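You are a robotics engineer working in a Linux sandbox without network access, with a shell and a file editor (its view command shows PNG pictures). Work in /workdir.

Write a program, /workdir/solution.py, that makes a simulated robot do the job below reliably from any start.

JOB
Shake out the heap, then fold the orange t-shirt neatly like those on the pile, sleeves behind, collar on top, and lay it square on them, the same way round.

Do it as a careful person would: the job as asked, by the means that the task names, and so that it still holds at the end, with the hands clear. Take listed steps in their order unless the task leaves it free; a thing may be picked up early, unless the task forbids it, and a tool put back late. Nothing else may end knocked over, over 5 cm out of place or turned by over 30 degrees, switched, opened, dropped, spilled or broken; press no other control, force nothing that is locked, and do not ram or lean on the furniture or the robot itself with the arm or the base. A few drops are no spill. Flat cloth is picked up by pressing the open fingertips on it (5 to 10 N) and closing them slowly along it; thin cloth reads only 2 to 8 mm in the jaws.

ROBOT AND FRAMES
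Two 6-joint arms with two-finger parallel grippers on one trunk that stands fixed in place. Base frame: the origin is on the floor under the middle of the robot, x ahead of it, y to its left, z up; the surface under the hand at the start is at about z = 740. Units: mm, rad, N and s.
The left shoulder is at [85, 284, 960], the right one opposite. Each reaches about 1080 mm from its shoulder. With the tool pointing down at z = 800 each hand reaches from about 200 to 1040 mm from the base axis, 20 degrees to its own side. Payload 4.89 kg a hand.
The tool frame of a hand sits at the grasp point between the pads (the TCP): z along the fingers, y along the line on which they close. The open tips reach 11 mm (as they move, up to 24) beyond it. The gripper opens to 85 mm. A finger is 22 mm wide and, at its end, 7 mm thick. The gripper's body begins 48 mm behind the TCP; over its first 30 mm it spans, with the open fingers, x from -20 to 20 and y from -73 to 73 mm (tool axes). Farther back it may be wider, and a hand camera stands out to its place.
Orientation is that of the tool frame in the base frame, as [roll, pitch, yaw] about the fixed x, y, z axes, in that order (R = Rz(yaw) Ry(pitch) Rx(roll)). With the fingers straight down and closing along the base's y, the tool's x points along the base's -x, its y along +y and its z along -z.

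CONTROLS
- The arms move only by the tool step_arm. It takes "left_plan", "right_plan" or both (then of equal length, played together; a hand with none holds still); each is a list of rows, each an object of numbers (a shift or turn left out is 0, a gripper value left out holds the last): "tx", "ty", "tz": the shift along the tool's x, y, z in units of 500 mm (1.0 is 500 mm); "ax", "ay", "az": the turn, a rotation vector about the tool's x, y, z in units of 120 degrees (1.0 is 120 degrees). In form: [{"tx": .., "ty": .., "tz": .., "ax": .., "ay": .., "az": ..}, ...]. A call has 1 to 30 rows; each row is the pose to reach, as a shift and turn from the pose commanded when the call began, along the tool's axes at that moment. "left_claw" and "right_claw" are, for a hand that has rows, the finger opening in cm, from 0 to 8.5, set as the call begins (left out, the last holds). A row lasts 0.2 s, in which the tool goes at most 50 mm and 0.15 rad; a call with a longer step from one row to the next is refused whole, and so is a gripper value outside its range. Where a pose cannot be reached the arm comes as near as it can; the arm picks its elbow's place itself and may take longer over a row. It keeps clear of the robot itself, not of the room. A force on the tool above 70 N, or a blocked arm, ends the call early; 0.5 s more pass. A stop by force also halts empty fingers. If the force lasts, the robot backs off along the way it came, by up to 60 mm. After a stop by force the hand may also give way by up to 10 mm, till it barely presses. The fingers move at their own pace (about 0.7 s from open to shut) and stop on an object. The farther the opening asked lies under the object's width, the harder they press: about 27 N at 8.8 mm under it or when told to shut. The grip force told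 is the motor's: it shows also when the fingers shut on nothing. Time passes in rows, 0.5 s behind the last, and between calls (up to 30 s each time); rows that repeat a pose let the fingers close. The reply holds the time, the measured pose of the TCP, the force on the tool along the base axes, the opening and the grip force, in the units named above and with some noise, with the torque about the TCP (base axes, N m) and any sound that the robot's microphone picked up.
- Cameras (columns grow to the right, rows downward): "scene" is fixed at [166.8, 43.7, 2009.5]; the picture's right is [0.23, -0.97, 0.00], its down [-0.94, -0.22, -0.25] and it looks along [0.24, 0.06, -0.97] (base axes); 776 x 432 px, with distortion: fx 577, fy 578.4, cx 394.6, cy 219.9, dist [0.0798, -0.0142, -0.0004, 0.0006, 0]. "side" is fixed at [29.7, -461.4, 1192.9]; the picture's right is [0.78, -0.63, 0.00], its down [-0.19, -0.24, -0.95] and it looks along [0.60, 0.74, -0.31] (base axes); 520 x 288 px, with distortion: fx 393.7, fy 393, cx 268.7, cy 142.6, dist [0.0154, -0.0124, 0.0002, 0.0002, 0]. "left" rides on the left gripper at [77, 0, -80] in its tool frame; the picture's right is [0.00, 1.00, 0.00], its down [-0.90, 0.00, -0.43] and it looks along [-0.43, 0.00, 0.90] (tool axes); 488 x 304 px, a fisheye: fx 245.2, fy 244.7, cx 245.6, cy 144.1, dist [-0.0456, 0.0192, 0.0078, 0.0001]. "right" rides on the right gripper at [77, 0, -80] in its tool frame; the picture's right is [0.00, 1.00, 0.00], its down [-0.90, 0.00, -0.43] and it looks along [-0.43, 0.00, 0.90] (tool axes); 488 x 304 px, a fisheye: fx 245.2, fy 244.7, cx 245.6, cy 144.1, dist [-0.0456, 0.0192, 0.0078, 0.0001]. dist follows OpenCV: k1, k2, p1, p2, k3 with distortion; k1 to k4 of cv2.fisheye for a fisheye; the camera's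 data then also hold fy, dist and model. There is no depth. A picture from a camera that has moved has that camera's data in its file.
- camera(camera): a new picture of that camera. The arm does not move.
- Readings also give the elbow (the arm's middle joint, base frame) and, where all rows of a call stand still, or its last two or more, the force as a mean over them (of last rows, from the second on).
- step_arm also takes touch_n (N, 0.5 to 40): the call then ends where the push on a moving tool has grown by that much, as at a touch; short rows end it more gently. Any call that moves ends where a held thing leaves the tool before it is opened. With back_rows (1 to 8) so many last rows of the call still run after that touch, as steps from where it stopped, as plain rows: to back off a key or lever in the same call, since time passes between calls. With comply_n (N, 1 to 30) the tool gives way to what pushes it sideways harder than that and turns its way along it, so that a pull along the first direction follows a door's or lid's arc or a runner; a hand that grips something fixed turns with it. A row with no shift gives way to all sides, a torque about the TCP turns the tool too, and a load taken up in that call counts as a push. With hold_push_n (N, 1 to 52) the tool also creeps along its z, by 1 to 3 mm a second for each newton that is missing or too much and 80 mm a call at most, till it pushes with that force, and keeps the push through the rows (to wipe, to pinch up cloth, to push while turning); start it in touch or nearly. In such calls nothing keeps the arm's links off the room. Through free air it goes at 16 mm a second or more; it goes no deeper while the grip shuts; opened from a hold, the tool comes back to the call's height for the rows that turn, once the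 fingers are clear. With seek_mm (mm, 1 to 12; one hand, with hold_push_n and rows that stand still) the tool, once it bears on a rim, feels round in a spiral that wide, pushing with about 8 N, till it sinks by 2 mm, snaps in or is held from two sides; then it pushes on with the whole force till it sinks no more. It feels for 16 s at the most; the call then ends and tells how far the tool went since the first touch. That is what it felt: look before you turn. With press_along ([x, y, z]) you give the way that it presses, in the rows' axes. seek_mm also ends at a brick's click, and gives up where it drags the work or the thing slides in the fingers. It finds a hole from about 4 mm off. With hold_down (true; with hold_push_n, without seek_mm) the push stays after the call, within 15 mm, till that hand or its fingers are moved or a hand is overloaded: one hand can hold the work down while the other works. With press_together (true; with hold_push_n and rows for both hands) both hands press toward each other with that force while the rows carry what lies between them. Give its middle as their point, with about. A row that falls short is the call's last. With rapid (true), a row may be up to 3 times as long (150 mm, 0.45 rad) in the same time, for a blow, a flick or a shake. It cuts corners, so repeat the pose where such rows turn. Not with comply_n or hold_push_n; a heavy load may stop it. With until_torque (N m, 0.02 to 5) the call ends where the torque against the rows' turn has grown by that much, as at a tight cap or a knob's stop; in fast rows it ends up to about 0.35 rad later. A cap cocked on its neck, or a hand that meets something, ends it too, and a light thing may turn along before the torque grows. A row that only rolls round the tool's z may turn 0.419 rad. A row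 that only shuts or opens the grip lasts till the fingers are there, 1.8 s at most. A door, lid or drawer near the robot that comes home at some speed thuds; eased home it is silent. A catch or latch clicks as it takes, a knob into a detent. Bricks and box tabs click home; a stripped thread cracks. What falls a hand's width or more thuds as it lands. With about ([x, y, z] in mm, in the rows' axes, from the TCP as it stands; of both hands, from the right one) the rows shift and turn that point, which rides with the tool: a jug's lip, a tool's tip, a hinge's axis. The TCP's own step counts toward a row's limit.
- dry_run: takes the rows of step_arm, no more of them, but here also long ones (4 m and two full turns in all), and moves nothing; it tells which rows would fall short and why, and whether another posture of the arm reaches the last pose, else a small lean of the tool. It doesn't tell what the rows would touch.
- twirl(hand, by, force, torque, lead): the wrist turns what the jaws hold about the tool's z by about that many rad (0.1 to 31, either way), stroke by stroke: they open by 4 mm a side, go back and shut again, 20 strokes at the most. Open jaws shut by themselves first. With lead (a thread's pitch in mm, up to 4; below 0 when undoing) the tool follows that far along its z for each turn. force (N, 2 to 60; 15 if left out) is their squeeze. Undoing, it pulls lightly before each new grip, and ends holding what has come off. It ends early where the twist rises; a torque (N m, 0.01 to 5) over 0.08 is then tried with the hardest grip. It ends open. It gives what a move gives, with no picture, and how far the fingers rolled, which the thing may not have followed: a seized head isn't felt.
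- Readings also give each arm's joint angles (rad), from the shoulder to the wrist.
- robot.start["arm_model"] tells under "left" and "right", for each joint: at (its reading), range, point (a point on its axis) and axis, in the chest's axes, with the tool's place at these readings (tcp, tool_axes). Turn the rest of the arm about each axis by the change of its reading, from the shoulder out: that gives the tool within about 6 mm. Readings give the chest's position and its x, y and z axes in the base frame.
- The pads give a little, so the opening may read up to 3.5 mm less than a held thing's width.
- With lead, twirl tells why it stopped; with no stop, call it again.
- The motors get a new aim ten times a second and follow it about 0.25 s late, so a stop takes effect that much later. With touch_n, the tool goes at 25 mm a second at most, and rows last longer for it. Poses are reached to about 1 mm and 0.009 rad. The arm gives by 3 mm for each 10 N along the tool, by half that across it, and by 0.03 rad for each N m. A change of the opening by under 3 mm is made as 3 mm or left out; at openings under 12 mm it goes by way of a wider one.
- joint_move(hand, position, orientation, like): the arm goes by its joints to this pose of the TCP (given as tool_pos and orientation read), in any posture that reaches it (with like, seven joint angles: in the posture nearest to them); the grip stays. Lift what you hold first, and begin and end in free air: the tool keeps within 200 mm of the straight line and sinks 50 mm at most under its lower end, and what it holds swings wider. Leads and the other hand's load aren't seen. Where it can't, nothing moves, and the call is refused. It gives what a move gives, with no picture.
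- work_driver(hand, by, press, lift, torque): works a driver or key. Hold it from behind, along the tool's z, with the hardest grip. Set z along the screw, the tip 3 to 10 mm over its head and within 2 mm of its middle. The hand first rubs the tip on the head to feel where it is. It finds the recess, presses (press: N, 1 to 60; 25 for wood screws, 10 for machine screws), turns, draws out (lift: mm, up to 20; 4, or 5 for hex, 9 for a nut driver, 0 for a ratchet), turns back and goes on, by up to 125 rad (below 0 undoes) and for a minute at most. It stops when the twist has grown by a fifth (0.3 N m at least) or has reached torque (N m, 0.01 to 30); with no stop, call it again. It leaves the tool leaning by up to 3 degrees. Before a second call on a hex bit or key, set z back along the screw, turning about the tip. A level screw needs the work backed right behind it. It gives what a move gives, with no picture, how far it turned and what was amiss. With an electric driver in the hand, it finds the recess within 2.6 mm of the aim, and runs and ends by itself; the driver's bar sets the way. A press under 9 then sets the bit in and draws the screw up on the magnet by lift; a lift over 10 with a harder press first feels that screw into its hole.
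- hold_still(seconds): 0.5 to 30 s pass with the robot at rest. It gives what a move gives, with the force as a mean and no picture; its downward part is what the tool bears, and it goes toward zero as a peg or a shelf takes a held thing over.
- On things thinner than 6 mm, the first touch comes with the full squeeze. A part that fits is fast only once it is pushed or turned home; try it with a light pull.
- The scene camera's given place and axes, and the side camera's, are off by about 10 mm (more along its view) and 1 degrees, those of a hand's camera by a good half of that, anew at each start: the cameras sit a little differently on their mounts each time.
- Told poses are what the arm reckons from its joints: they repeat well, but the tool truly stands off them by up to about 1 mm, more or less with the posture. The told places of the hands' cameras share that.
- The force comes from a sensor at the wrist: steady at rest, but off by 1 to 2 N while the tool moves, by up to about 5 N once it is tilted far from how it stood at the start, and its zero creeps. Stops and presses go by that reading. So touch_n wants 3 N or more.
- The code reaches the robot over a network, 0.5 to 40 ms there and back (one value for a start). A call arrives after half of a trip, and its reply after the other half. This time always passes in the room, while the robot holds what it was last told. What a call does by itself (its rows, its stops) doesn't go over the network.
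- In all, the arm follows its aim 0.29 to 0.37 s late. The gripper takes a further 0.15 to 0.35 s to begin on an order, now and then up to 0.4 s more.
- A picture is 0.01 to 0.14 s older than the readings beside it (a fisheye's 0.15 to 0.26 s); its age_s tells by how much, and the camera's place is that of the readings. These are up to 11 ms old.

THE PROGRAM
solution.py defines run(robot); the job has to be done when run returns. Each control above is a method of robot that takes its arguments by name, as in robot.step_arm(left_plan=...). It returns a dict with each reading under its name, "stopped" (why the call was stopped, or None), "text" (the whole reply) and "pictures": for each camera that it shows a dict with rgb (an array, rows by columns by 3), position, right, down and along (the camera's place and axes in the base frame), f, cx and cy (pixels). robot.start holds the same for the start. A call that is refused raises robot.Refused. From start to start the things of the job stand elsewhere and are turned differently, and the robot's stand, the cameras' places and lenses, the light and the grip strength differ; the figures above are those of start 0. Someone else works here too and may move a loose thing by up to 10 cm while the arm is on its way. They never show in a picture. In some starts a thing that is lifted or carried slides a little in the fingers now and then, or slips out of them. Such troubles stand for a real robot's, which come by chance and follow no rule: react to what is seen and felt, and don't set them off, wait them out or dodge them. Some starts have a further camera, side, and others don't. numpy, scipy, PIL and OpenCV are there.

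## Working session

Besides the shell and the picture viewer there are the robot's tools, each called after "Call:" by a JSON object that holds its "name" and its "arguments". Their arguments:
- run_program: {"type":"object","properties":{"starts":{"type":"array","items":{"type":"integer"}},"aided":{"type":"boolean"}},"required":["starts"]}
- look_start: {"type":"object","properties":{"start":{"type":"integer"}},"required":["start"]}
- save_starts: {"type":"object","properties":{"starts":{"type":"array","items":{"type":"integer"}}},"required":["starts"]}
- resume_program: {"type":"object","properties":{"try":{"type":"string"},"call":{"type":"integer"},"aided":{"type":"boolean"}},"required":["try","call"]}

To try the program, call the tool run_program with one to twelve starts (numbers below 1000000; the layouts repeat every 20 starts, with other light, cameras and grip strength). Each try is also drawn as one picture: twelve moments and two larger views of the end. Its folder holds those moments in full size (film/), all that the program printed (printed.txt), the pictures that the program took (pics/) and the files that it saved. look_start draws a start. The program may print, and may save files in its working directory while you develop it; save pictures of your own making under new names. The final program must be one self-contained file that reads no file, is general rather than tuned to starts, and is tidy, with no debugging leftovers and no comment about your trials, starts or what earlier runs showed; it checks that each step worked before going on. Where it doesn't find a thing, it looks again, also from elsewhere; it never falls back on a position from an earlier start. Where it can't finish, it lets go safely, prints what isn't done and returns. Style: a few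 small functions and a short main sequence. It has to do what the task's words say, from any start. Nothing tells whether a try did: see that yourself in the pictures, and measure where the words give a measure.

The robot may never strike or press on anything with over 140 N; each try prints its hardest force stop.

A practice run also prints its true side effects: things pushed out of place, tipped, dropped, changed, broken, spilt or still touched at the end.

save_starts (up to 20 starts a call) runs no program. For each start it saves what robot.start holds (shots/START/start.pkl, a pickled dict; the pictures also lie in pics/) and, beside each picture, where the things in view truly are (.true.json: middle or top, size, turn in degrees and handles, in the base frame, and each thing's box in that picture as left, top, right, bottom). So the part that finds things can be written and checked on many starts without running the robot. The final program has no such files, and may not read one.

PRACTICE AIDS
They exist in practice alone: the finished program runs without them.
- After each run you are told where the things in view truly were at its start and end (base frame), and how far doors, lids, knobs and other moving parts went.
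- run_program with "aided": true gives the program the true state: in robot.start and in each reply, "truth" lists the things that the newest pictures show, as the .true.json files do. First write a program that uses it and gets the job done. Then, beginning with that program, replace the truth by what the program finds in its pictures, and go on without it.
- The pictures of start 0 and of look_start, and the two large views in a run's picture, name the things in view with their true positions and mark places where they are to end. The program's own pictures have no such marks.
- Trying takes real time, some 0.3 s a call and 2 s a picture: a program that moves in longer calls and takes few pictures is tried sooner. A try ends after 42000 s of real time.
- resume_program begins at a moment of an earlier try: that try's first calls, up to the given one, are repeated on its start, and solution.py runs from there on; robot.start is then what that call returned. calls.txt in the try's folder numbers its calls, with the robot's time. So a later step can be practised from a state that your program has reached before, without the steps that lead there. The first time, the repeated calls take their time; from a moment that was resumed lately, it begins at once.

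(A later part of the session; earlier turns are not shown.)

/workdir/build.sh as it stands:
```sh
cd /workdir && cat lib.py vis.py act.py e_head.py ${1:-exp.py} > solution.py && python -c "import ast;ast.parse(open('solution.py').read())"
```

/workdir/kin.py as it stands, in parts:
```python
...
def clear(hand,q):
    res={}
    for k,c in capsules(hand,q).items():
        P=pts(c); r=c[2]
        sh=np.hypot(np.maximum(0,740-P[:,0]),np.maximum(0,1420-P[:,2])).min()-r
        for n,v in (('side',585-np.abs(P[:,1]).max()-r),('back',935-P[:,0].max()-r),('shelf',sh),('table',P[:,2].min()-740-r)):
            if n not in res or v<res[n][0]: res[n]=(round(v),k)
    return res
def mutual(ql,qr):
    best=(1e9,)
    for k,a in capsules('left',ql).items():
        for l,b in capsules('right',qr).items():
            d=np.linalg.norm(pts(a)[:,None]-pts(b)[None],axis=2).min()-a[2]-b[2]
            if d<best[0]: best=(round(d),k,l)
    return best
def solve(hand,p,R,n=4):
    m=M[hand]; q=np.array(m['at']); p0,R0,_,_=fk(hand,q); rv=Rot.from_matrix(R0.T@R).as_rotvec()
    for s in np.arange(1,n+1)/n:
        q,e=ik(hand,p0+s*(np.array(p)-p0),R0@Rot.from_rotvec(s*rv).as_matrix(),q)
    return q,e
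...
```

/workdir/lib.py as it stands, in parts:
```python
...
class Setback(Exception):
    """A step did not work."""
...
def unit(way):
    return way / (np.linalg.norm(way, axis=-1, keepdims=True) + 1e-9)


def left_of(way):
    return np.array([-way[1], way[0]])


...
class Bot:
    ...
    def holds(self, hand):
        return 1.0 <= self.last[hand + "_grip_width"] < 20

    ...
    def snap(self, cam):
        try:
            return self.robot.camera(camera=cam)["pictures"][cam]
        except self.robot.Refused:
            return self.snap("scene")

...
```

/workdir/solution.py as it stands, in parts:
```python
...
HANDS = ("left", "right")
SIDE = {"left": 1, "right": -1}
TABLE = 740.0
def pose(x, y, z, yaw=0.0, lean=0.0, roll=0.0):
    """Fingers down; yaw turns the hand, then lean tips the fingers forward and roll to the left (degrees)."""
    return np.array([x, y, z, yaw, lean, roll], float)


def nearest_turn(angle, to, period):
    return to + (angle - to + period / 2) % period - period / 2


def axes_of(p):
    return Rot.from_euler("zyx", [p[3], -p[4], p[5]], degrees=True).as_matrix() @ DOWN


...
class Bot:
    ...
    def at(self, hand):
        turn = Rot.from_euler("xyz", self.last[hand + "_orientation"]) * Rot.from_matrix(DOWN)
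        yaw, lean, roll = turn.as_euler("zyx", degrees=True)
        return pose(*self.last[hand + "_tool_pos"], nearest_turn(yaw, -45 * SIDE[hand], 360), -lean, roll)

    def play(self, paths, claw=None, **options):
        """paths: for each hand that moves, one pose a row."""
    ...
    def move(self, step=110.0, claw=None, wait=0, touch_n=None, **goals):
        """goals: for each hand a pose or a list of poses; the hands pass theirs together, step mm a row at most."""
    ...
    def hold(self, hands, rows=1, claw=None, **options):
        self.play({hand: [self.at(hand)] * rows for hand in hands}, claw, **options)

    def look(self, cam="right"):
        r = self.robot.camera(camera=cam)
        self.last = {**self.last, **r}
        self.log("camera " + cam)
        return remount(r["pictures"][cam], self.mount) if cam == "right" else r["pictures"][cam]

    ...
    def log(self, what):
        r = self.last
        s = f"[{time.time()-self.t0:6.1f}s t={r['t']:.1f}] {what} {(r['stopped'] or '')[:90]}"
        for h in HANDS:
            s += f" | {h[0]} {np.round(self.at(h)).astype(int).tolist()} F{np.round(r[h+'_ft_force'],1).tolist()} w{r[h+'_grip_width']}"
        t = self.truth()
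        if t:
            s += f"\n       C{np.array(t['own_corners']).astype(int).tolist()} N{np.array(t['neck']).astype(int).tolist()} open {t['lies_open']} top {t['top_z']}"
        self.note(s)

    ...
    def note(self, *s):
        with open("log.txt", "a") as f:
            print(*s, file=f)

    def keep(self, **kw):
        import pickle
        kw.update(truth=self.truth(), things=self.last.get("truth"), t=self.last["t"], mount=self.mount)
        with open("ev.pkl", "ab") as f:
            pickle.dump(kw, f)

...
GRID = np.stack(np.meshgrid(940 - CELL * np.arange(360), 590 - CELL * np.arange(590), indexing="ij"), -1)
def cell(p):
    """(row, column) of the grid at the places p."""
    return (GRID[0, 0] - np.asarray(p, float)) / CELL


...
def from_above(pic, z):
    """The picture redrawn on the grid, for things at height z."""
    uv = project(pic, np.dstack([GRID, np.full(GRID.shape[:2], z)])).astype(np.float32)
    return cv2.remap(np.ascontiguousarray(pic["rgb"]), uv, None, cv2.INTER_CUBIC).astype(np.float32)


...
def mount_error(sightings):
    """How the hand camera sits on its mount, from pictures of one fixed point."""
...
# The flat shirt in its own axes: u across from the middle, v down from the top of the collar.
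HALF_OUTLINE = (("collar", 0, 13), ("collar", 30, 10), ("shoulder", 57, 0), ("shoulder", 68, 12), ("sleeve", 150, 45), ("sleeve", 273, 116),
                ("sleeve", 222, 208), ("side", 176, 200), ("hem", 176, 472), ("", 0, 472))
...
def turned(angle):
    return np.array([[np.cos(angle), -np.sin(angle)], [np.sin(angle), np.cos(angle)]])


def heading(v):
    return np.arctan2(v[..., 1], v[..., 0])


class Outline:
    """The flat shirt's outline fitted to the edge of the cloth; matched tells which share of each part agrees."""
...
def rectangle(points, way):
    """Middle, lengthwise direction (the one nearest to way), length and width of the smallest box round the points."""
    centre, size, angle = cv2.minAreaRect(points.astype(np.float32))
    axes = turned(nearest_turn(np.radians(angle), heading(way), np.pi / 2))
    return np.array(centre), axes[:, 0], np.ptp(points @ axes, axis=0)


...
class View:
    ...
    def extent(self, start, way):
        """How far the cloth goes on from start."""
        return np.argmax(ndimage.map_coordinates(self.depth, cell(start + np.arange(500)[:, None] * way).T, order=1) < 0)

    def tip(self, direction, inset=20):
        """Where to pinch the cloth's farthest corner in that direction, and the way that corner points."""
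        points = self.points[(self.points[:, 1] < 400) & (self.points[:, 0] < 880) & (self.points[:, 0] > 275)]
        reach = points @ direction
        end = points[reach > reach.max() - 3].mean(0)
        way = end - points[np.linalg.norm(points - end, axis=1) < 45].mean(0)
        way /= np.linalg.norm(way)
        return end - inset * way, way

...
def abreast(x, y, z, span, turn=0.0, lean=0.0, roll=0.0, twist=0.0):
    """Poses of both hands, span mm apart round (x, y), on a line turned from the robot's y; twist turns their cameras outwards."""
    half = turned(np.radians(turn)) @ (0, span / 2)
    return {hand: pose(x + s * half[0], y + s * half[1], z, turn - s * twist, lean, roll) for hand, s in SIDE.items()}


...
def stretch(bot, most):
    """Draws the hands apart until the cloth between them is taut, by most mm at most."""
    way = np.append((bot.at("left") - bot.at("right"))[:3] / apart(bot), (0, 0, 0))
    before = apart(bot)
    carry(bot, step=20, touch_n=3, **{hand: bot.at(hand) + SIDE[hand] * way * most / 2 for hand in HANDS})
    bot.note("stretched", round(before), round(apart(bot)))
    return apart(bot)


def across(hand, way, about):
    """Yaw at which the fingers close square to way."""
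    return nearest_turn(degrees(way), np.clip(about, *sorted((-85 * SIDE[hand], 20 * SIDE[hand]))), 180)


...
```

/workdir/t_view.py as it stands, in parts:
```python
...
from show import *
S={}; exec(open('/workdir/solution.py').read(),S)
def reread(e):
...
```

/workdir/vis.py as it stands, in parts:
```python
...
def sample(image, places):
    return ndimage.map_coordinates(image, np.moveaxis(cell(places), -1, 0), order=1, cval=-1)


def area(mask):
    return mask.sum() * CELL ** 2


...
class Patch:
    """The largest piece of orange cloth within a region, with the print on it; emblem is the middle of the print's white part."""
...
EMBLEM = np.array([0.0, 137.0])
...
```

View /workdir/view/a.png

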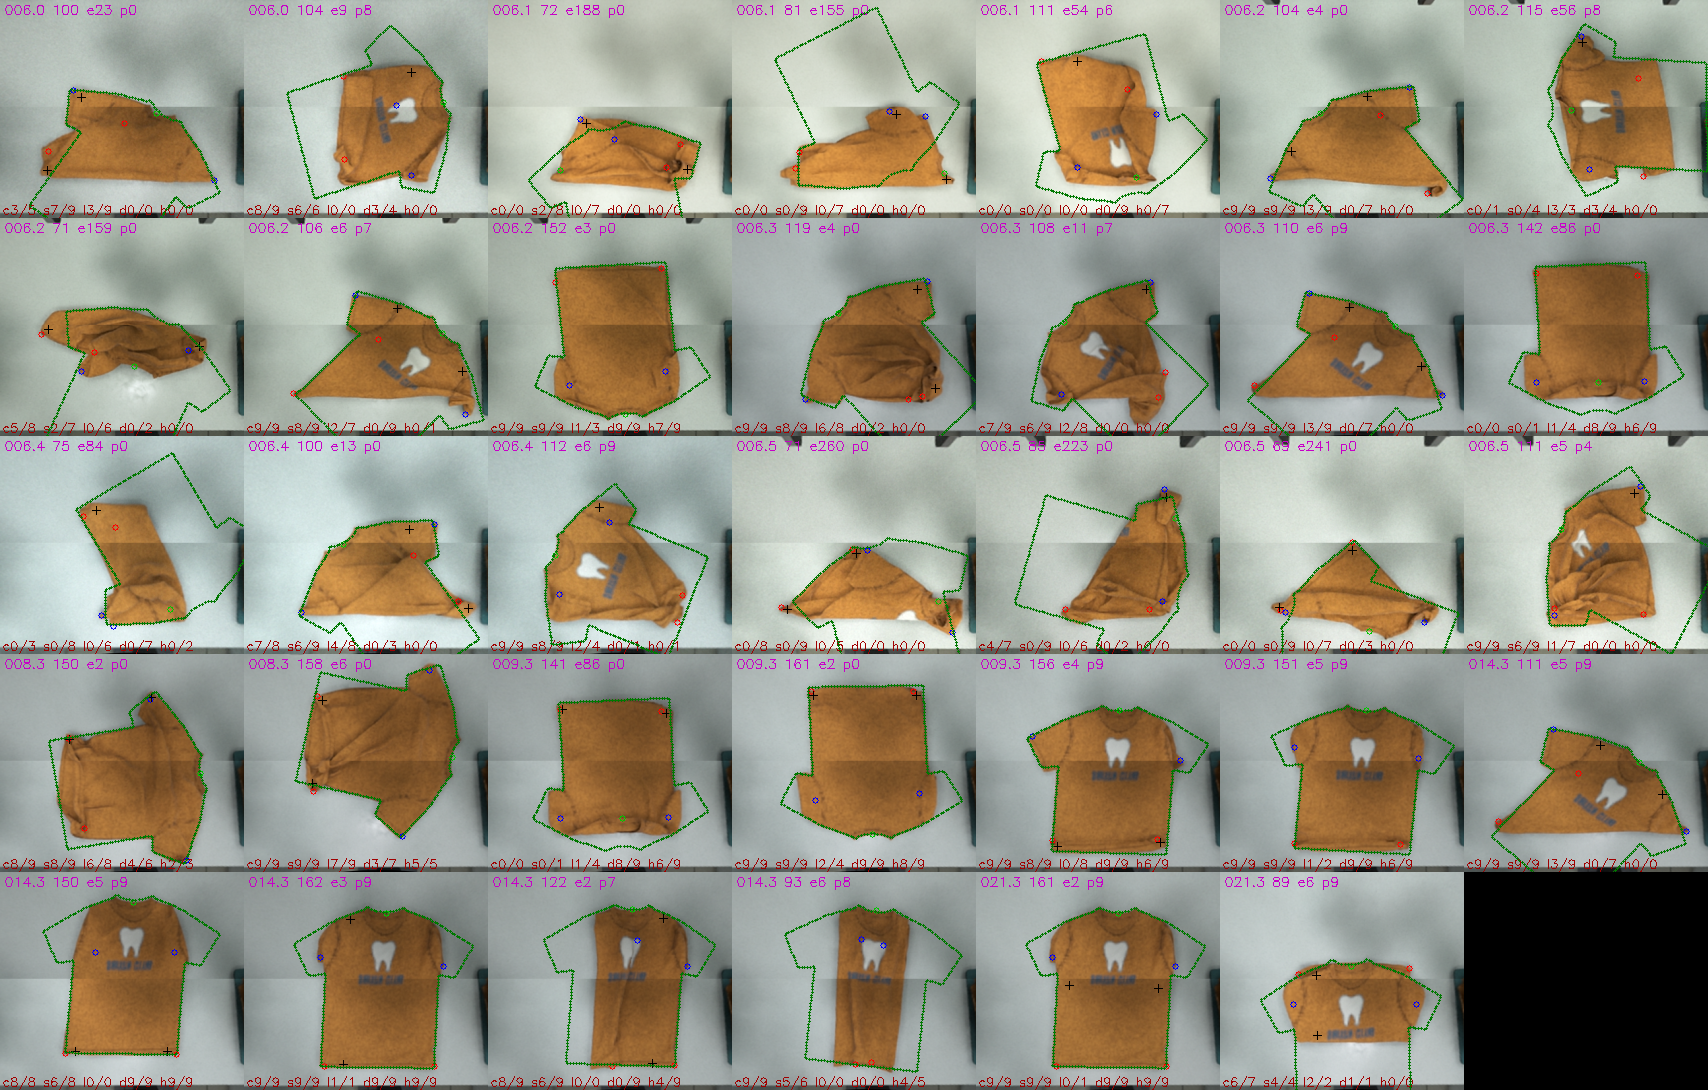

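```bash
cd /workdir; cat > act.py <<'E'

# ---------------------------------------------------------------- looking round

PARK = {"left": pose(480, 360, 1200), "right": pose(480, -300, 1150)}
OVER_PILE = (pose(520, -300, 1130, 0, -15), pose(580, -260, 1120), pose(440, -200, 1200, 0, -10))
MIDDLE = 90.0


def rectangle(points, way):
    """Middle, lengthwise direction (the one nearest to way), length and width of the smallest box round the points."""
    centre, _, angle = cv2.minAreaRect(points.astype(np.float32))
    axes = turned(nearest_turn(angle, heading(way), 90))
    return np.array(centre), axes[:, 0], np.ptp(points @ axes, axis=0)


class Pile:
    """The folded shirts: the middle and height of the top one, and the way its collar points."""

    def __init__(self, bot, top):
        self.top = top
        for place in OVER_PILE:
            with suppress(Setback):
                pic = bot.look(place)
                patch = Patch(from_above(pic, top), GRID[..., 1] < -120)
                if patch.emblem is not None:
                    self.emblem = patch.emblem
                    self.centre, self.way, self.size = rectangle(patch.points, patch.points.mean(0) - GRID[patch.printed].mean(0))
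                    bot.keep(tag="pile", pile=pic)  # DEBUG
                    bot.note("PILE", np.round(self.centre), round(heading(self.way), 1), np.round(self.size), round(top))  # DEBUG
                    if self.size.max() < 275:
                        return
        raise Setback("the pile is not in view")

    def spot(self, along, across):
        return self.centre + along * self.way + across * left_of(self.way)


def survey(bot):
    """Finds the pile, and from pictures of its print how high it is and how the hand's camera sits on its mount."""
    top = TABLE + 66
    x, y = Pile(bot, top).centre
    sightings = []
    for place in (pose(-40, 40, 175), pose(0, 0, 205, 70), pose(50, 75, 285, 140), pose(90, 155, 275, 70), pose(0, 0, 225), pose(0, 85, 215, -80),
                  pose(100, 100, 385, -80, 0, 15), pose(-70, 220, 225, -30, 10), pose(0, 425, 325, 0, -12)):
        with suppress(Setback):
            pic = bot.look(place + pose(np.clip(x, 450, 500), max(y, -335), top))
            emblem = Patch(from_above(pic, top), np.linalg.norm(GRID - (x, y), axis=-1) < 120).emblem
            if emblem is not None:
                sightings.append((pic, np.append(emblem, top)))
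    if len(sightings) < 5:
        raise Setback("the pile's print was seen too seldom")
    bot.mount, emblem = mount_error(sightings)
    bot.note("CAL", len(sightings), np.round(bot.mount, 5).tolist(), np.round(emblem))  # DEBUG
    return Pile(bot, emblem[2])


class View(Patch):
    """The cloth on the bench beside the pile, from above."""

    def __init__(self, bot, pile):
        self.pics = [bot.look(place) for place in (pose(470, MIDDLE, 1130, 0, -12), pose(640, MIDDLE, 1100))]
        self.read(pile)

    def read(self, pile):
        near, far = (from_above(pic, TABLE + 5) for pic in self.pics)
        super().__init__(np.where(GRID[..., :1] < 570, near, far), (GRID - pile.centre) @ left_of(pile.way) > 125)
        self.pile = pile
        self.outline = Outline(self)
        self.front_up = area(self.printed) > 1200

    def tip(self, direction):
        """Where to pinch the cloth's farthest corner in that direction, and the way that corner points."""
        x, y = self.points.T
        points = self.points[(x > 275) & (y < 390) & (np.hypot(x - 85, y - 284) < 800)]
        reach = points @ direction
        end = points[reach > reach.max() - 3].mean(0)
        way = unit(end - points[np.linalg.norm(points - end, axis=1) < 45].mean(0))
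        return end - 20 * way, way

    def ends(self):
        """The two corners that lie farthest apart, the left one first."""
        ways = turned(np.arange(30, 150, 3))[:, 0].T
        way = ways[np.argmax(np.ptp(self.outline.edge @ ways.T, axis=0))]
        return self.tip(way), self.tip(-way)

    def grip(self, target, way):
        """The place by the target, on an edge that faces that way, where both fingertips find cloth as they close along the edge."""
        along, across = np.mgrid[-70:2, -40:41].reshape(2, -1, 1)
        spots = target + along * way + across * left_of(way)
        depth = np.minimum(*(sample(self.depth, spots + s * left_of(way)) for s in (17, -17)))
        return spots[np.argmin((4 * along ** 2 + across ** 2)[:, 0] + 1e4 * np.maximum(7 - depth, 0))]

    def hold_turn(self):
        """The turn of the line between the hands at which the left hand is on the shirt's own right side."""
        return nearest_turn(heading(self.outline.map[0]) - (90 if self.front_up else 270), 0, 360)

    def halved(self):
        """If the shirt lies folded in half, front up: the middle of the crease, the way to the collar, and the length."""
        if self.emblem is None:
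            return None
        lower = self.outline.edge[:, 0] < self.emblem[0] - 70
        up = turned(np.angle(np.exp(4j * np.radians(heading(self.outline.outward[lower]))).sum(), deg=True) / 4)[:, 0]
        spots = [self.emblem + u * left_of(up) for u in (100, 0, -100)]
        below, above = (np.array([self.extent(spot, way) for spot in spots]) for way in (-up, up))
        flanks = [self.extent(self.emblem - 70 * up, s * left_of(up)) for s in (1, -1)]
        self.shape = (round(heading(up)), below, above, flanks)  # DEBUG
        if abs(heading(up)) < 15 and np.all(abs(below - 104) < 18) and np.all(abs(above - 134) < 19) and min(flanks) > 150:
            return self.emblem - below.mean() * up, up, below.mean() + max(above.mean(), EMBLEM[1])


# ---------------------------------------------------------------- handling cloth

PINCH = TABLE + 27


def shifted(p, z=0.0, back=0.0):
    """The pose z mm higher and back mm back along the fingers."""
    return p + np.append((0, 0, z) - back * axes_of(p)[:, 2], (0, 0, 0))


def raised(bot, hands, z):
    return {hand: shifted(bot.at(hand), z - bot.at(hand)[2]) for hand in hands}


def abreast(x, y, z, span, turn=0.0, lean=0.0, roll=0.0, twist=0.0):
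    """Poses of both hands, span mm apart round (x, y), on a line turned from the robot's y; twist turns their cameras outwards."""
    half = turned(turn) @ (0, span / 2)
    return {hand: pose(x + s * half[0], y + s * half[1], z, turn - s * twist, lean, roll) for hand, s in SIDE.items()}


def through(*stages):
    return {hand: [stage[hand] for stage in stages] for hand in stages[0]}


def apart(bot):
    return np.linalg.norm((bot.at("left") - bot.at("right"))[:3])


def check_grip(bot, hands):
    if not all(map(bot.holds, hands)):
        raise Setback("the cloth slipped from the fingers")


def carry(bot, **options):
    bot.move(**options)
    check_grip(bot, [hand for hand in HANDS if hand in options])


def pinch(bot, opening, force=6, **spots):
    """Presses the open fingertips on the cloth and closes them along it. The hand that is nearer to the robot goes in first."""
    bot.keep(tag="pinch", at={h: (v[:2], v[3]) for h, v in spots.items()})  # DEBUG
    bot.move(right=PARK["right"])
    for hand, spot in sorted(spots.items(), key=lambda item: item[1][0]):
        aside = np.concatenate([[max(spot[0], 400), 0.7 * PARK[hand][1]], shifted(spot, 180)[2:]])
        bot.move(claw=opening, **{hand: [aside, shifted(spot, 85), shifted(spot, 45)]})
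    bot.move(step=25, **spots)
    bot.hold(spots, 2, hold_push_n=force)
    bot.hold(spots, 1, claw=0, hold_push_n=force)
    if not all(map(bot.holds, spots)):
        let_go(bot, list(spots))
        raise Setback("the fingers missed the cloth")


def let_go(bot, hands, opening=30):
    """Opens the fingers and draws them out. Where one arm reaches over the other, it leaves first."""
    bot.hold(hands, 1, claw=opening)
    with suppress(Setback):
        bot.move(**{hand: shifted(bot.at(hand), back=70) for hand in hands})
    if len(hands) == 2 and abs(bot.at("left") - bot.at("right"))[0] > 120:
        near, far = sorted(HANDS, key=lambda hand: bot.at(hand)[0])
        bot.move(**{far: [shifted(bot.at(far), 90), pose(620, PARK[far][1], 1100)]})
        bot.move(**{near: [pose(420, 0.7 * PARK[near][1], max(930, bot.at(near)[2])), PARK[near]]})


def shake(bot, hands):
    bot.play({hand: [shifted(bot.at(hand), z) for z in (-100, -100, 25, 25, -100, -100, 25, 25, 0)] for hand in hands}, rapid=True)
    check_grip(bot, hands)


def stretch(bot, most):
    """Draws the hands apart until the cloth between them is taut, by most mm at most. Gives their distance."""
    way = np.append(unit((bot.at("left") - bot.at("right"))[:3]), (0, 0, 0))
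    before = apart(bot)  # DEBUG
    carry(bot, step=20, touch_n=3, **{hand: bot.at(hand) + SIDE[hand] * way * most / 2 for hand in HANDS})
    bot.note("stretched", round(before), round(apart(bot)))  # DEBUG
    return apart(bot)


def put_down(bot):
    """Frees the hands: whatever they hold, one of them lifts it clear and lays it on the middle of the bench."""
    holding = [hand for hand in HANDS if bot.holds(hand)][-1:]
    for hand in HANDS:
        if hand not in holding:
            with suppress(Setback):
                bot.hold([hand], 1, claw=40)
                bot.move(**{hand: [shifted(bot.at(hand), max(0, 950 - bot.at(hand)[2])), PARK[hand]]})
    for hand in holding:
        x, y = np.clip(bot.at(hand)[:2], (400, -330), (560, 330))
        with suppress(Setback):
            bot.move(step=70, **{hand: [pose(x, y, max(bot.at(hand)[2], 1050 if y * SIDE[hand] < 0 else 1300), 0, 15), pose(480, MIDDLE, 1250, 0, 20, -25 * SIDE[hand])]})
        with suppress(Setback):
            bot.move(step=70, **{hand: pose(520, MIDDLE, TABLE + 100)})
        with suppress(Setback):
            let_go(bot, [hand], 50)


# ---------------------------------------------------------------- shaking out

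def across(hand, way, about):
    """Yaw at which the fingers close square to way."""
    return nearest_turn(heading(way), np.clip(about, *sorted((-85 * SIDE[hand], 20 * SIDE[hand]))), 180)


def hang_by(bot, spot, way):
    """The left hand shakes the cloth by one corner and trails it over the bench, so that its lowest corner ends at the far left."""
    pinch(bot, 30, left=pose(*spot, PINCH, across("left", way, -90)))
    carry(bot, **through(raised(bot, ["left"], 950), {"left": pose(640, 340, 1350, -90, 25)}))
    shake(bot, ["left"])
    carry(bot, step=70, left=[pose(690, 350, 1300, -100, 25), pose(350, -130, PINCH + 8, -120)])
    let_go(bot, ["left"])


def hang_by_left_end(bot, view):
    hang_by(bot, *view.ends()[0])


def hang_by_far_corner(bot, view):
    hang_by(bot, *view.tip(np.array([1.0, 0.0])))


def spread_by_ends(bot, view):
    """Takes both ends, draws the cloth taut between them, shakes it and lays it towards the robot."""
    (left, left_way), (right, right_way) = view.ends()
    turn = heading(left - right) - 90
    pinch(bot, 35, left=pose(*left, PINCH, across("left", left_way, turn - 90)), right=pose(*right, PINCH, across("right", right_way, turn + 90)))
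    span = min(apart(bot) - 10, 535)
    carry(bot, **through(raised(bot, HANDS, 900), abreast(600, MIDDLE, 1250, span, lean=25, twist=90)))
    span = stretch(bot, 560 - span) - 15
    carry(bot, **abreast(600, MIDDLE, 1250, span, lean=25, twist=90))
    shake(bot, HANDS)
    carry(bot, step=70, **through(abreast(760, MIDDLE, 1150, span, lean=35, twist=90), abreast(370, MIDDLE, PINCH + 7, span, twist=90)))
    let_go(bot, HANDS)


def hang_by_edge(bot, view, u, v):
    """Pinches the edge at v, u to both sides of the middle, and shakes the shirt out. Gives the span, and whether it hangs the right way round."""
    outline, turn = view.outline, view.hold_turn()
    right_way_round = abs(turn) < 112
    turn = turn if right_way_round else nearest_turn(turn, 0, 180)
    way = unit(outline.map[1]) * np.sign(v - EMBLEM[1])
    left, right = sorted((view.grip(outline.place(s, v), way) for s in (u, -u)), key=lambda spot: -spot @ turned(turn)[:, 1])
    pinch(bot, 28, left=pose(*left, PINCH, turn), right=pose(*right, PINCH, turn))
    span = apart(bot)
    midway = ((left + right) / 2 + (520, MIDDLE)) / 2
    carry(bot, **through(raised(bot, HANDS, 880), abreast(*midway, 1000, span, 0.67 * turn), abreast(520, MIDDLE, 1150, span, 0.33 * turn, 10), abreast(520, MIDDLE, 1340, span, lean=20)))
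    span = stretch(bot, 60) - 6
    carry(bot, **abreast(520, MIDDLE, 1340, span, lean=20))
    shake(bot, HANDS)
    return span, right_way_round


def lay_sideways(bot, span):
    """A quarter turn, after which the hands can take the shirt the other way round."""
    carry(bot, step=70, **through(abreast(480, 0, 1290, span, -45, 15, -15), abreast(470, -150, 1250, span, -90, 15, -30)))
    carry(bot, step=60, **through(abreast(470, -150, 1205, span, -90, 15, -30), abreast(480, 310, PINCH + 5, span, -90, 0, 10)))


def lay_by_shoulders(bot, view):
    span, right_way_round = hang_by_edge(bot, view, 125, 30)
    if right_way_round:
        carry(bot, step=60, **through(abreast(275, MIDDLE, 1260, span), abreast(275, MIDDLE, 1200, span), abreast(775, MIDDLE, PINCH + 5, span, lean=-10)))
    else:
        lay_sideways(bot, span)
    let_go(bot, HANDS)


def lay_by_hem(bot, view):
    span, right_way_round = hang_by_edge(bot, view, 145, 481)
    if right_way_round:
        carry(bot, step=60, **through(abreast(690, MIDDLE, 1300, span, lean=40), abreast(820, MIDDLE, 1225, span, lean=48), abreast(315, MIDDLE, PINCH + 5, span, lean=5)))
    else:
        lay_sideways(bot, span)
    let_go(bot, HANDS)


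# ---------------------------------------------------------------- folding

def fold_in_half(bot, view):
    """Lifts the shirt by its middle line, so that both halves hang, and lays them down with the collar half on top."""
    turn = view.hold_turn()
    up = turned(turn)[:, 0]
    middle = view.emblem - up * ((view.extent(view.emblem, -up) - EMBLEM[1]) / 2 - 2)
    pinch(bot, 28, **abreast(*middle, PINCH, 270, turn, twist=90))

    def stage(x, lift, lean, pull=15):
        return abreast(x, MIDDLE, PINCH + lift, 270 + pull, 0, lean, twist=90)

    carry(bot, step=60, wait=3, **through(raised(bot, HANDS, 860), stage(725, 300, 15)))
    carry(bot, step=45, **through(stage(715, 245, 20), stage(425, 25, 22, 10), stage(400, 8, 22, 4)))
    let_go(bot, HANDS, 24)


def fold_onto_pile(bot, view):
    """Hangs the halved shirt by its left fold line and lays it on the pile, to the right and back again: both flanks end behind."""
    crease, up, length = view.halved()
    pile = Pile(bot, view.pile.top)
    middle = crease + up * length / 2
    along = {"left": length / 2 - 40, "right": 16 - length / 2}
    pinch(bot, 45, 8, **{hand: pose(*(middle + along[hand] * up + 100 * left_of(up)), PINCH + 4, heading(up), -12 * SIDE[hand]) for hand in HANDS})
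    lean = (pile.centre[0] - 490) / 4

    def stage(centre, way, across, z, rolls, pull=10, lean=lean):
        return {hand: pose(*(centre + (along[hand] + SIDE[hand] * pull / 2) * way + across * left_of(way)), z, heading(way), lean + 23 * (hand == "right"), roll)
                for hand, roll in zip(HANDS, rolls)}

    def over_pile(across, lift, rolls, pull=10):
        return stage(pile.centre, pile.way, across, pile.top + 22 + lift, rolls, pull)

    carry(bot, step=60, **through(stage(middle, up, -50, 950, (-10, -10), lean=-12), stage(middle, up, -130, 1200, (-20, -5), lean=-5)))
    bot.keep(tag="hang", raw=[bot.snap("side")])  # DEBUG
    carry(bot, step=45, wait=2, **through(over_pile(100, 381, (-30, -5)), over_pile(-5, 286, (-40, -15)), over_pile(-107, 201, (-45, -20))))
    carry(bot, step=35, **through(over_pile(-39, 156, (-40, -20)), over_pile(29, 87, (-30, -20)), over_pile(91, 26, (-25, -20), 5), over_pile(104, 18, (-25, -20), 2)))
    let_go(bot, HANDS, 32)
    view.pile = pile


def pat(bot, pile):
    """Flattens both side folds with the open fingertips."""
    bot.move(claw=70, left=PARK["left"], right=pose(*pile.spot(0, 0), pile.top + 150, heading(pile.way) + 90, 0, -20))
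    path = [pose(*pile.spot(along, across), pile.top + z, heading(pile.way) + 90, 0, -20) for along, across in ((-62, -75), (45, -78), (45, 82), (-62, 82)) for z in (85, 31, 31, 85)]
    bot.move(step=40, right=path)

E
cat > main.py <<'E'

# ---------------------------------------------------------------- the job

def next_step(view, done):
    """What to do with the cloth as it lies. A step that has not helped three times running gives way to a more basic one."""
    shows, last = view.outline.shows, done[-1] if done else None
    open_enough = area(view.mask) > 80000
    body_flat = open_enough and shows("side")[0] > 0.6 and shows("hem")[0] > 0.5
    top_flat = open_enough and shows("collar", "shoulder")[0] > 0.45
    front_flat = body_flat and top_flat and view.emblem is not None and abs(view.hold_turn()) < 35
    for step, fits in ((fold_onto_pile, view.halved() is not None), (fold_in_half, front_flat), (lay_by_hem, body_flat and last is not lay_by_hem), (lay_by_shoulders, top_flat), (lay_by_hem, body_flat)):
        if fits and done[-7:].count(step) < 3:
            return step
    if last not in (None, hang_by_left_end, hang_by_far_corner):
        return hang_by_far_corner
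    (left, _), (right, _) = view.ends()
    hung = [step in (hang_by_left_end, hang_by_far_corner) for step in done[-4:]]
    return spread_by_ends if np.linalg.norm(left - right) > (330 if sum(hung) == 4 else 470) else hang_by_left_end


def run(robot):
    bot = Bot(robot)
    pile = survey(bot)
    done = []
    for _ in range(15):
        try:
            view = View(bot, pile)
            done.append(next_step(view, done))
            see(bot, view, done)  # DEBUG
            done[-1](bot, view)
            if done[-1] is fold_onto_pile:
                pat(bot, view.pile)
                break
        except Setback as setback:
            bot.note("SETBACK", setback)  # DEBUG
            put_down(bot)
    final(bot, view.pile)
E
cat > e_head.py <<'E'
# DEBUG BEGIN
def see(bot, view, done):
    f = lambda *k: '%d/%d' % tuple((np.array(view.outline.shows(*k)) * 10).clip(0, 9))
    (l, _), (r, _) = view.ends()
    s = f"c{f('collar')} s{f('shoulder')} l{f('sleeve')} d{f('side')} h{f('hem')}"
    bot.keep(tag=done[-1].__name__, pics=view.pics, fit=view.outline.map, score=s)
    bot.note("VIEW", len(done), f"t{bot.last['t']:.0f}", done[-1].__name__, s, f"A{area(view.mask)/1000:.0f} P{area(view.printed)/1000:.1f} L{np.linalg.norm(l - r):.0f} turn{view.hold_turn():.0f}", getattr(view, "shape", ""))


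def final(bot, pile):
    x, y = pile.centre
    pics = [bot.look(v) for v in (pose(520, -300, 1130, 0, -15), pose(x + 20, -335, 985), pose(x + 50, -230, 1020, 0, 0, -10))]
    bot.keep(tag="end", raw=pics, pile=(pile.centre, pile.way, pile.top))
    bot.move(**PARK)
# DEBUG END
E
sed -i 's/exp.py/main.py/' build.sh; sh build.sh
cat > dry.py <<'E'
"""kinematic stand-in: plays the program's rows through IK and reports reach and clearance"""
import sys, pickle, numpy as np, kin, os
from scipy.spatial.transform import Rotation as Rot
os.chdir('/tmp')
S={}; exec(open('/workdir/solution.py').read(),S); globals().update({k:v for k,v in S.items() if not k.startswith('__')})
class Fake:
    class Refused(Exception): pass
    def __init__(s):
        s.p={h:PARK[h][:3].copy() for h in HANDS}; s.R={h:axes_of(PARK[h]) for h in HANDS}; s.w={h:85. for h in HANDS}; s.t=0; s.n=0
        s.q={h:kin.solve(h,s.p[h],s.R[h])[0] for h in HANDS}; s.start=s.reply(); s.bad=[]; s.minm=999
    def reply(s):
        r={'t':s.t,'stopped':None,'text':'','pictures':{'right':dict(position=np.zeros(3),right=[1,0,0],down=[0,1,0],along=[0,0,1]),'side':None}}
        for h in HANDS: r.update({h+'_tool_pos':s.p[h].copy(),h+'_orientation':Rot.from_matrix(s.R[h]).as_euler('xyz'),h+'_grip_width':s.w[h],h+'_ft_force':[0,0,0]})
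        return r
    def camera(s,camera): return s.reply()
    def step_arm(s,**a):
        hs=[h for h in HANDS if h+'_plan' in a]; p0={h:s.p[h].copy() for h in hs}; R0=dict(s.R); s.n+=1; s.t+=.5; worst={}
        for h in hs:
            if h+'_claw' in a: s.w[h]=max(3,a[h+'_claw']*10)
        for i in range(len(a[hs[0]+'_plan'])):
            s.t+=.2; moved=False
            for h in hs:
                r=a[h+'_plan'][i]; p=p0[h]+R0[h]@[r['tx'],r['ty'],r['tz']]*500; R=R0[h]@Rot.from_rotvec(np.radians([r['ax'],r['ay'],r['az']])*120).as_matrix()
                d,t=np.linalg.norm(p-s.p[h]),Rot.from_matrix(s.R[h].T@R).magnitude(); k=3 if a.get('rapid') else 1
                if d>50*k or t>.15*k: print('REFUSED',d,t)
                if d<.5 and t<.01: continue
                moved=True; s.p[h],s.R[h]=p,R; q,e=kin.ik(h,p,R,s.q[h]); s.q[h]=q; rg=np.array(kin.M[h]['range'])
                def flag(k,v):
                    if k not in worst or v<worst[k][0]: worst[k]=(round(v,2),h[0],np.round(p).astype(int).tolist())
                if q[3]<.35: flag('straight',q[3]-e)
                for j in (0,1,3,4,5,6):
                    m=min(q[j]-rg[j,0],rg[j,1]-q[j])
                    if m<.06 and not(j==3 and q[3]<.5): flag(f'lim{j}',m)
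                for k,v in kin.clear(h,q).items():
                    if v[0]<22 and k!='table': flag(k,v[0])
            if moved:
                m=kin.mutual(s.q['left'],s.q['right']); s.minm=min(s.minm,m[0])
                if m[0]<25 and ('mutual' not in worst or m[0]<worst['mutual'][0]): worst['mutual']=(m,np.round(s.p['left']).astype(int).tolist(),np.round(s.p['right']).astype(int).tolist())
        if worst: s.bad.append((s.n,worst))
        return s.reply()
class FPile(Pile):
    def __init__(s,bot=None,top=806.):
        s.top=top; s.centre=np.array(FPile.c[:2],float); s.way=turned(FPile.c[2])[:,0]
        if bot: bot.look(OVER_PILE[0])
FPile.c=(470,-333,0); S['Pile']=FPile
def fake_view(x,y,phi,front=True,halved=False):
    """emblem at x,y, collar heading phi"""
    up=turned(phi)[:,0]; P=np.array([(u,v) for _,u,v in HALF_OUTLINE]); P=np.vstack([P,P[::-1]*(-1,1)]).astype(float)
    if halved: P=np.array([(172,0),(172,241),(-172,241),(-172,0)])
    W=np.array([x,y])+P[:,:1]*left_of(up)+(137-P[:,1:])*up
    rgb=np.full(GRID.shape[:2]+(3,),170,np.float32); cv2.fillPoly(rgb,[cell(W)[:,::-1].round().astype(np.int32)],(170,100,40))
    if front: cv2.circle(rgb,tuple(int(v) for v in cell((x,y))[::-1]),19,(190,190,190),-1)
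    v=View.__new__(View); Patch.__init__(v,rgb,GRID[...,1]>-400); v.pile=FPile(); v.outline=Outline(v); v.front_up=front
    return v
def trial(label,fn,*view):
    f=Fake(); b=Bot(f); b.keep=lambda **k:0; b.note=lambda *k:0
    b.look(pose(640,MIDDLE,1100)); t=f.t; fn(b,*view); b.look(pose(470,MIDDLE,1130,0,-12))
    print(label,f"{f.t-t:.0f}s min mutual {f.minm}"); [print('    ',x) for x in f.bad]
E
cat > t_dry.py <<'E'
from dry import *
e=np.array([1.,0])
for p in ((500,150),(700,360),(340,300),(760,-50)): trial(f'line{p}',hang_by,np.array(p,float),e)
class V: pass
for l,r in (((660,340),(360,-110)),((500,350),(500,-120))):
    v=V(); w=unit(np.subtract(l,r)*1.); v.ends=lambda:((np.array(l,float),w),(np.array(r,float),-w)); trial(f'pair{l}',spread_by_ends,v)
for x,y,phi,fr in ((480,0,-45,1),(480,180,45,1),(480,0,-45,0),(480,180,45,0),(520,200,85,1),(520,-20,-85,1),(640,90,0,1),(450,90,180,0)):
    trial(f'shoulders{x,y,phi,fr}',lay_by_shoulders,fake_view(x,y,phi,fr))
for x,y,phi,fr in ((480,200,90,1),(480,200,100,1),(480,200,80,1),(650,90,0,1),(650,90,0,0),(480,200,90,0)):
    trial(f'hem{x,y,phi,fr}',lay_by_hem,fake_view(x,y,phi,fr))
trial('half',fold_in_half,fake_view(660,90,0))
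for c in ((421,-333,8),(421,-333,-8),(530,-333,8),(530,-333,-8)):
    FPile.c=c; trial(f'z{c}',lambda b,v:(fold_onto_pile(b,v),pat(b,v.pile)),fake_view(505,90,0,1,1))
E
time python t_dry.py 2>&1 | cut -c1-260
```

```text
line(500, 150) 16s min mutual 113
line(700, 360) 17s min mutual 113
line(340, 300) 16s min mutual 113
line(760, -50) 17s min mutual 113
pair(660, 340) 19s min mutual 140
pair(500, 350) 20s min mutual 140
shoulders(480, 0, -45, 1) 21s min mutual 79
shoulders(480, 180, 45, 1) 21s min mutual 78
shoulders(480, 0, -45, 0) 25s min mutual 76
shoulders(480, 180, 45, 0) 25s min mutual 75
shoulders(520, 200, 85, 1) 21s min mutual 73
     (4, {'straight': (np.float64(0.01), 'r', [642, 287, 852])})
     (5, {'straight': (np.float64(0.28), 'r', [642, 287, 790])})
     (8, {'straight': (np.float64(-3.79), 'r', [642, 287, 880])})
shoulders(520, -20, -85, 1) 21s min mutual 64
shoulders(640, 90, 0, 1) 21s min mutual 89
shoulders(450, 90, 180, 0) 20s min mutual 77
hem(480, 200, 90, 1) 22s min mutual 93
hem(480, 200, 100, 1) 22s min mutual 83
hem(480, 200, 80, 1) 21s min mutual 101
hem(650, 90, 0, 1) 20s min mutual 140
hem(650, 90, 0, 0) 25s min mutual 63
hem(480, 200, 90, 0) 22s min mutual 121
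half 16s min mutual 139
z(421, -333, 8) 33s min mutual 89
z(421, -333, -8) 33s min mutual 89
z(530, -333, 8) 33s min mutual 88
z(530, -333, -8) 33s min mutual 87
real	0m46.012s
user	0m43.820s
sys	0m0.269s
```

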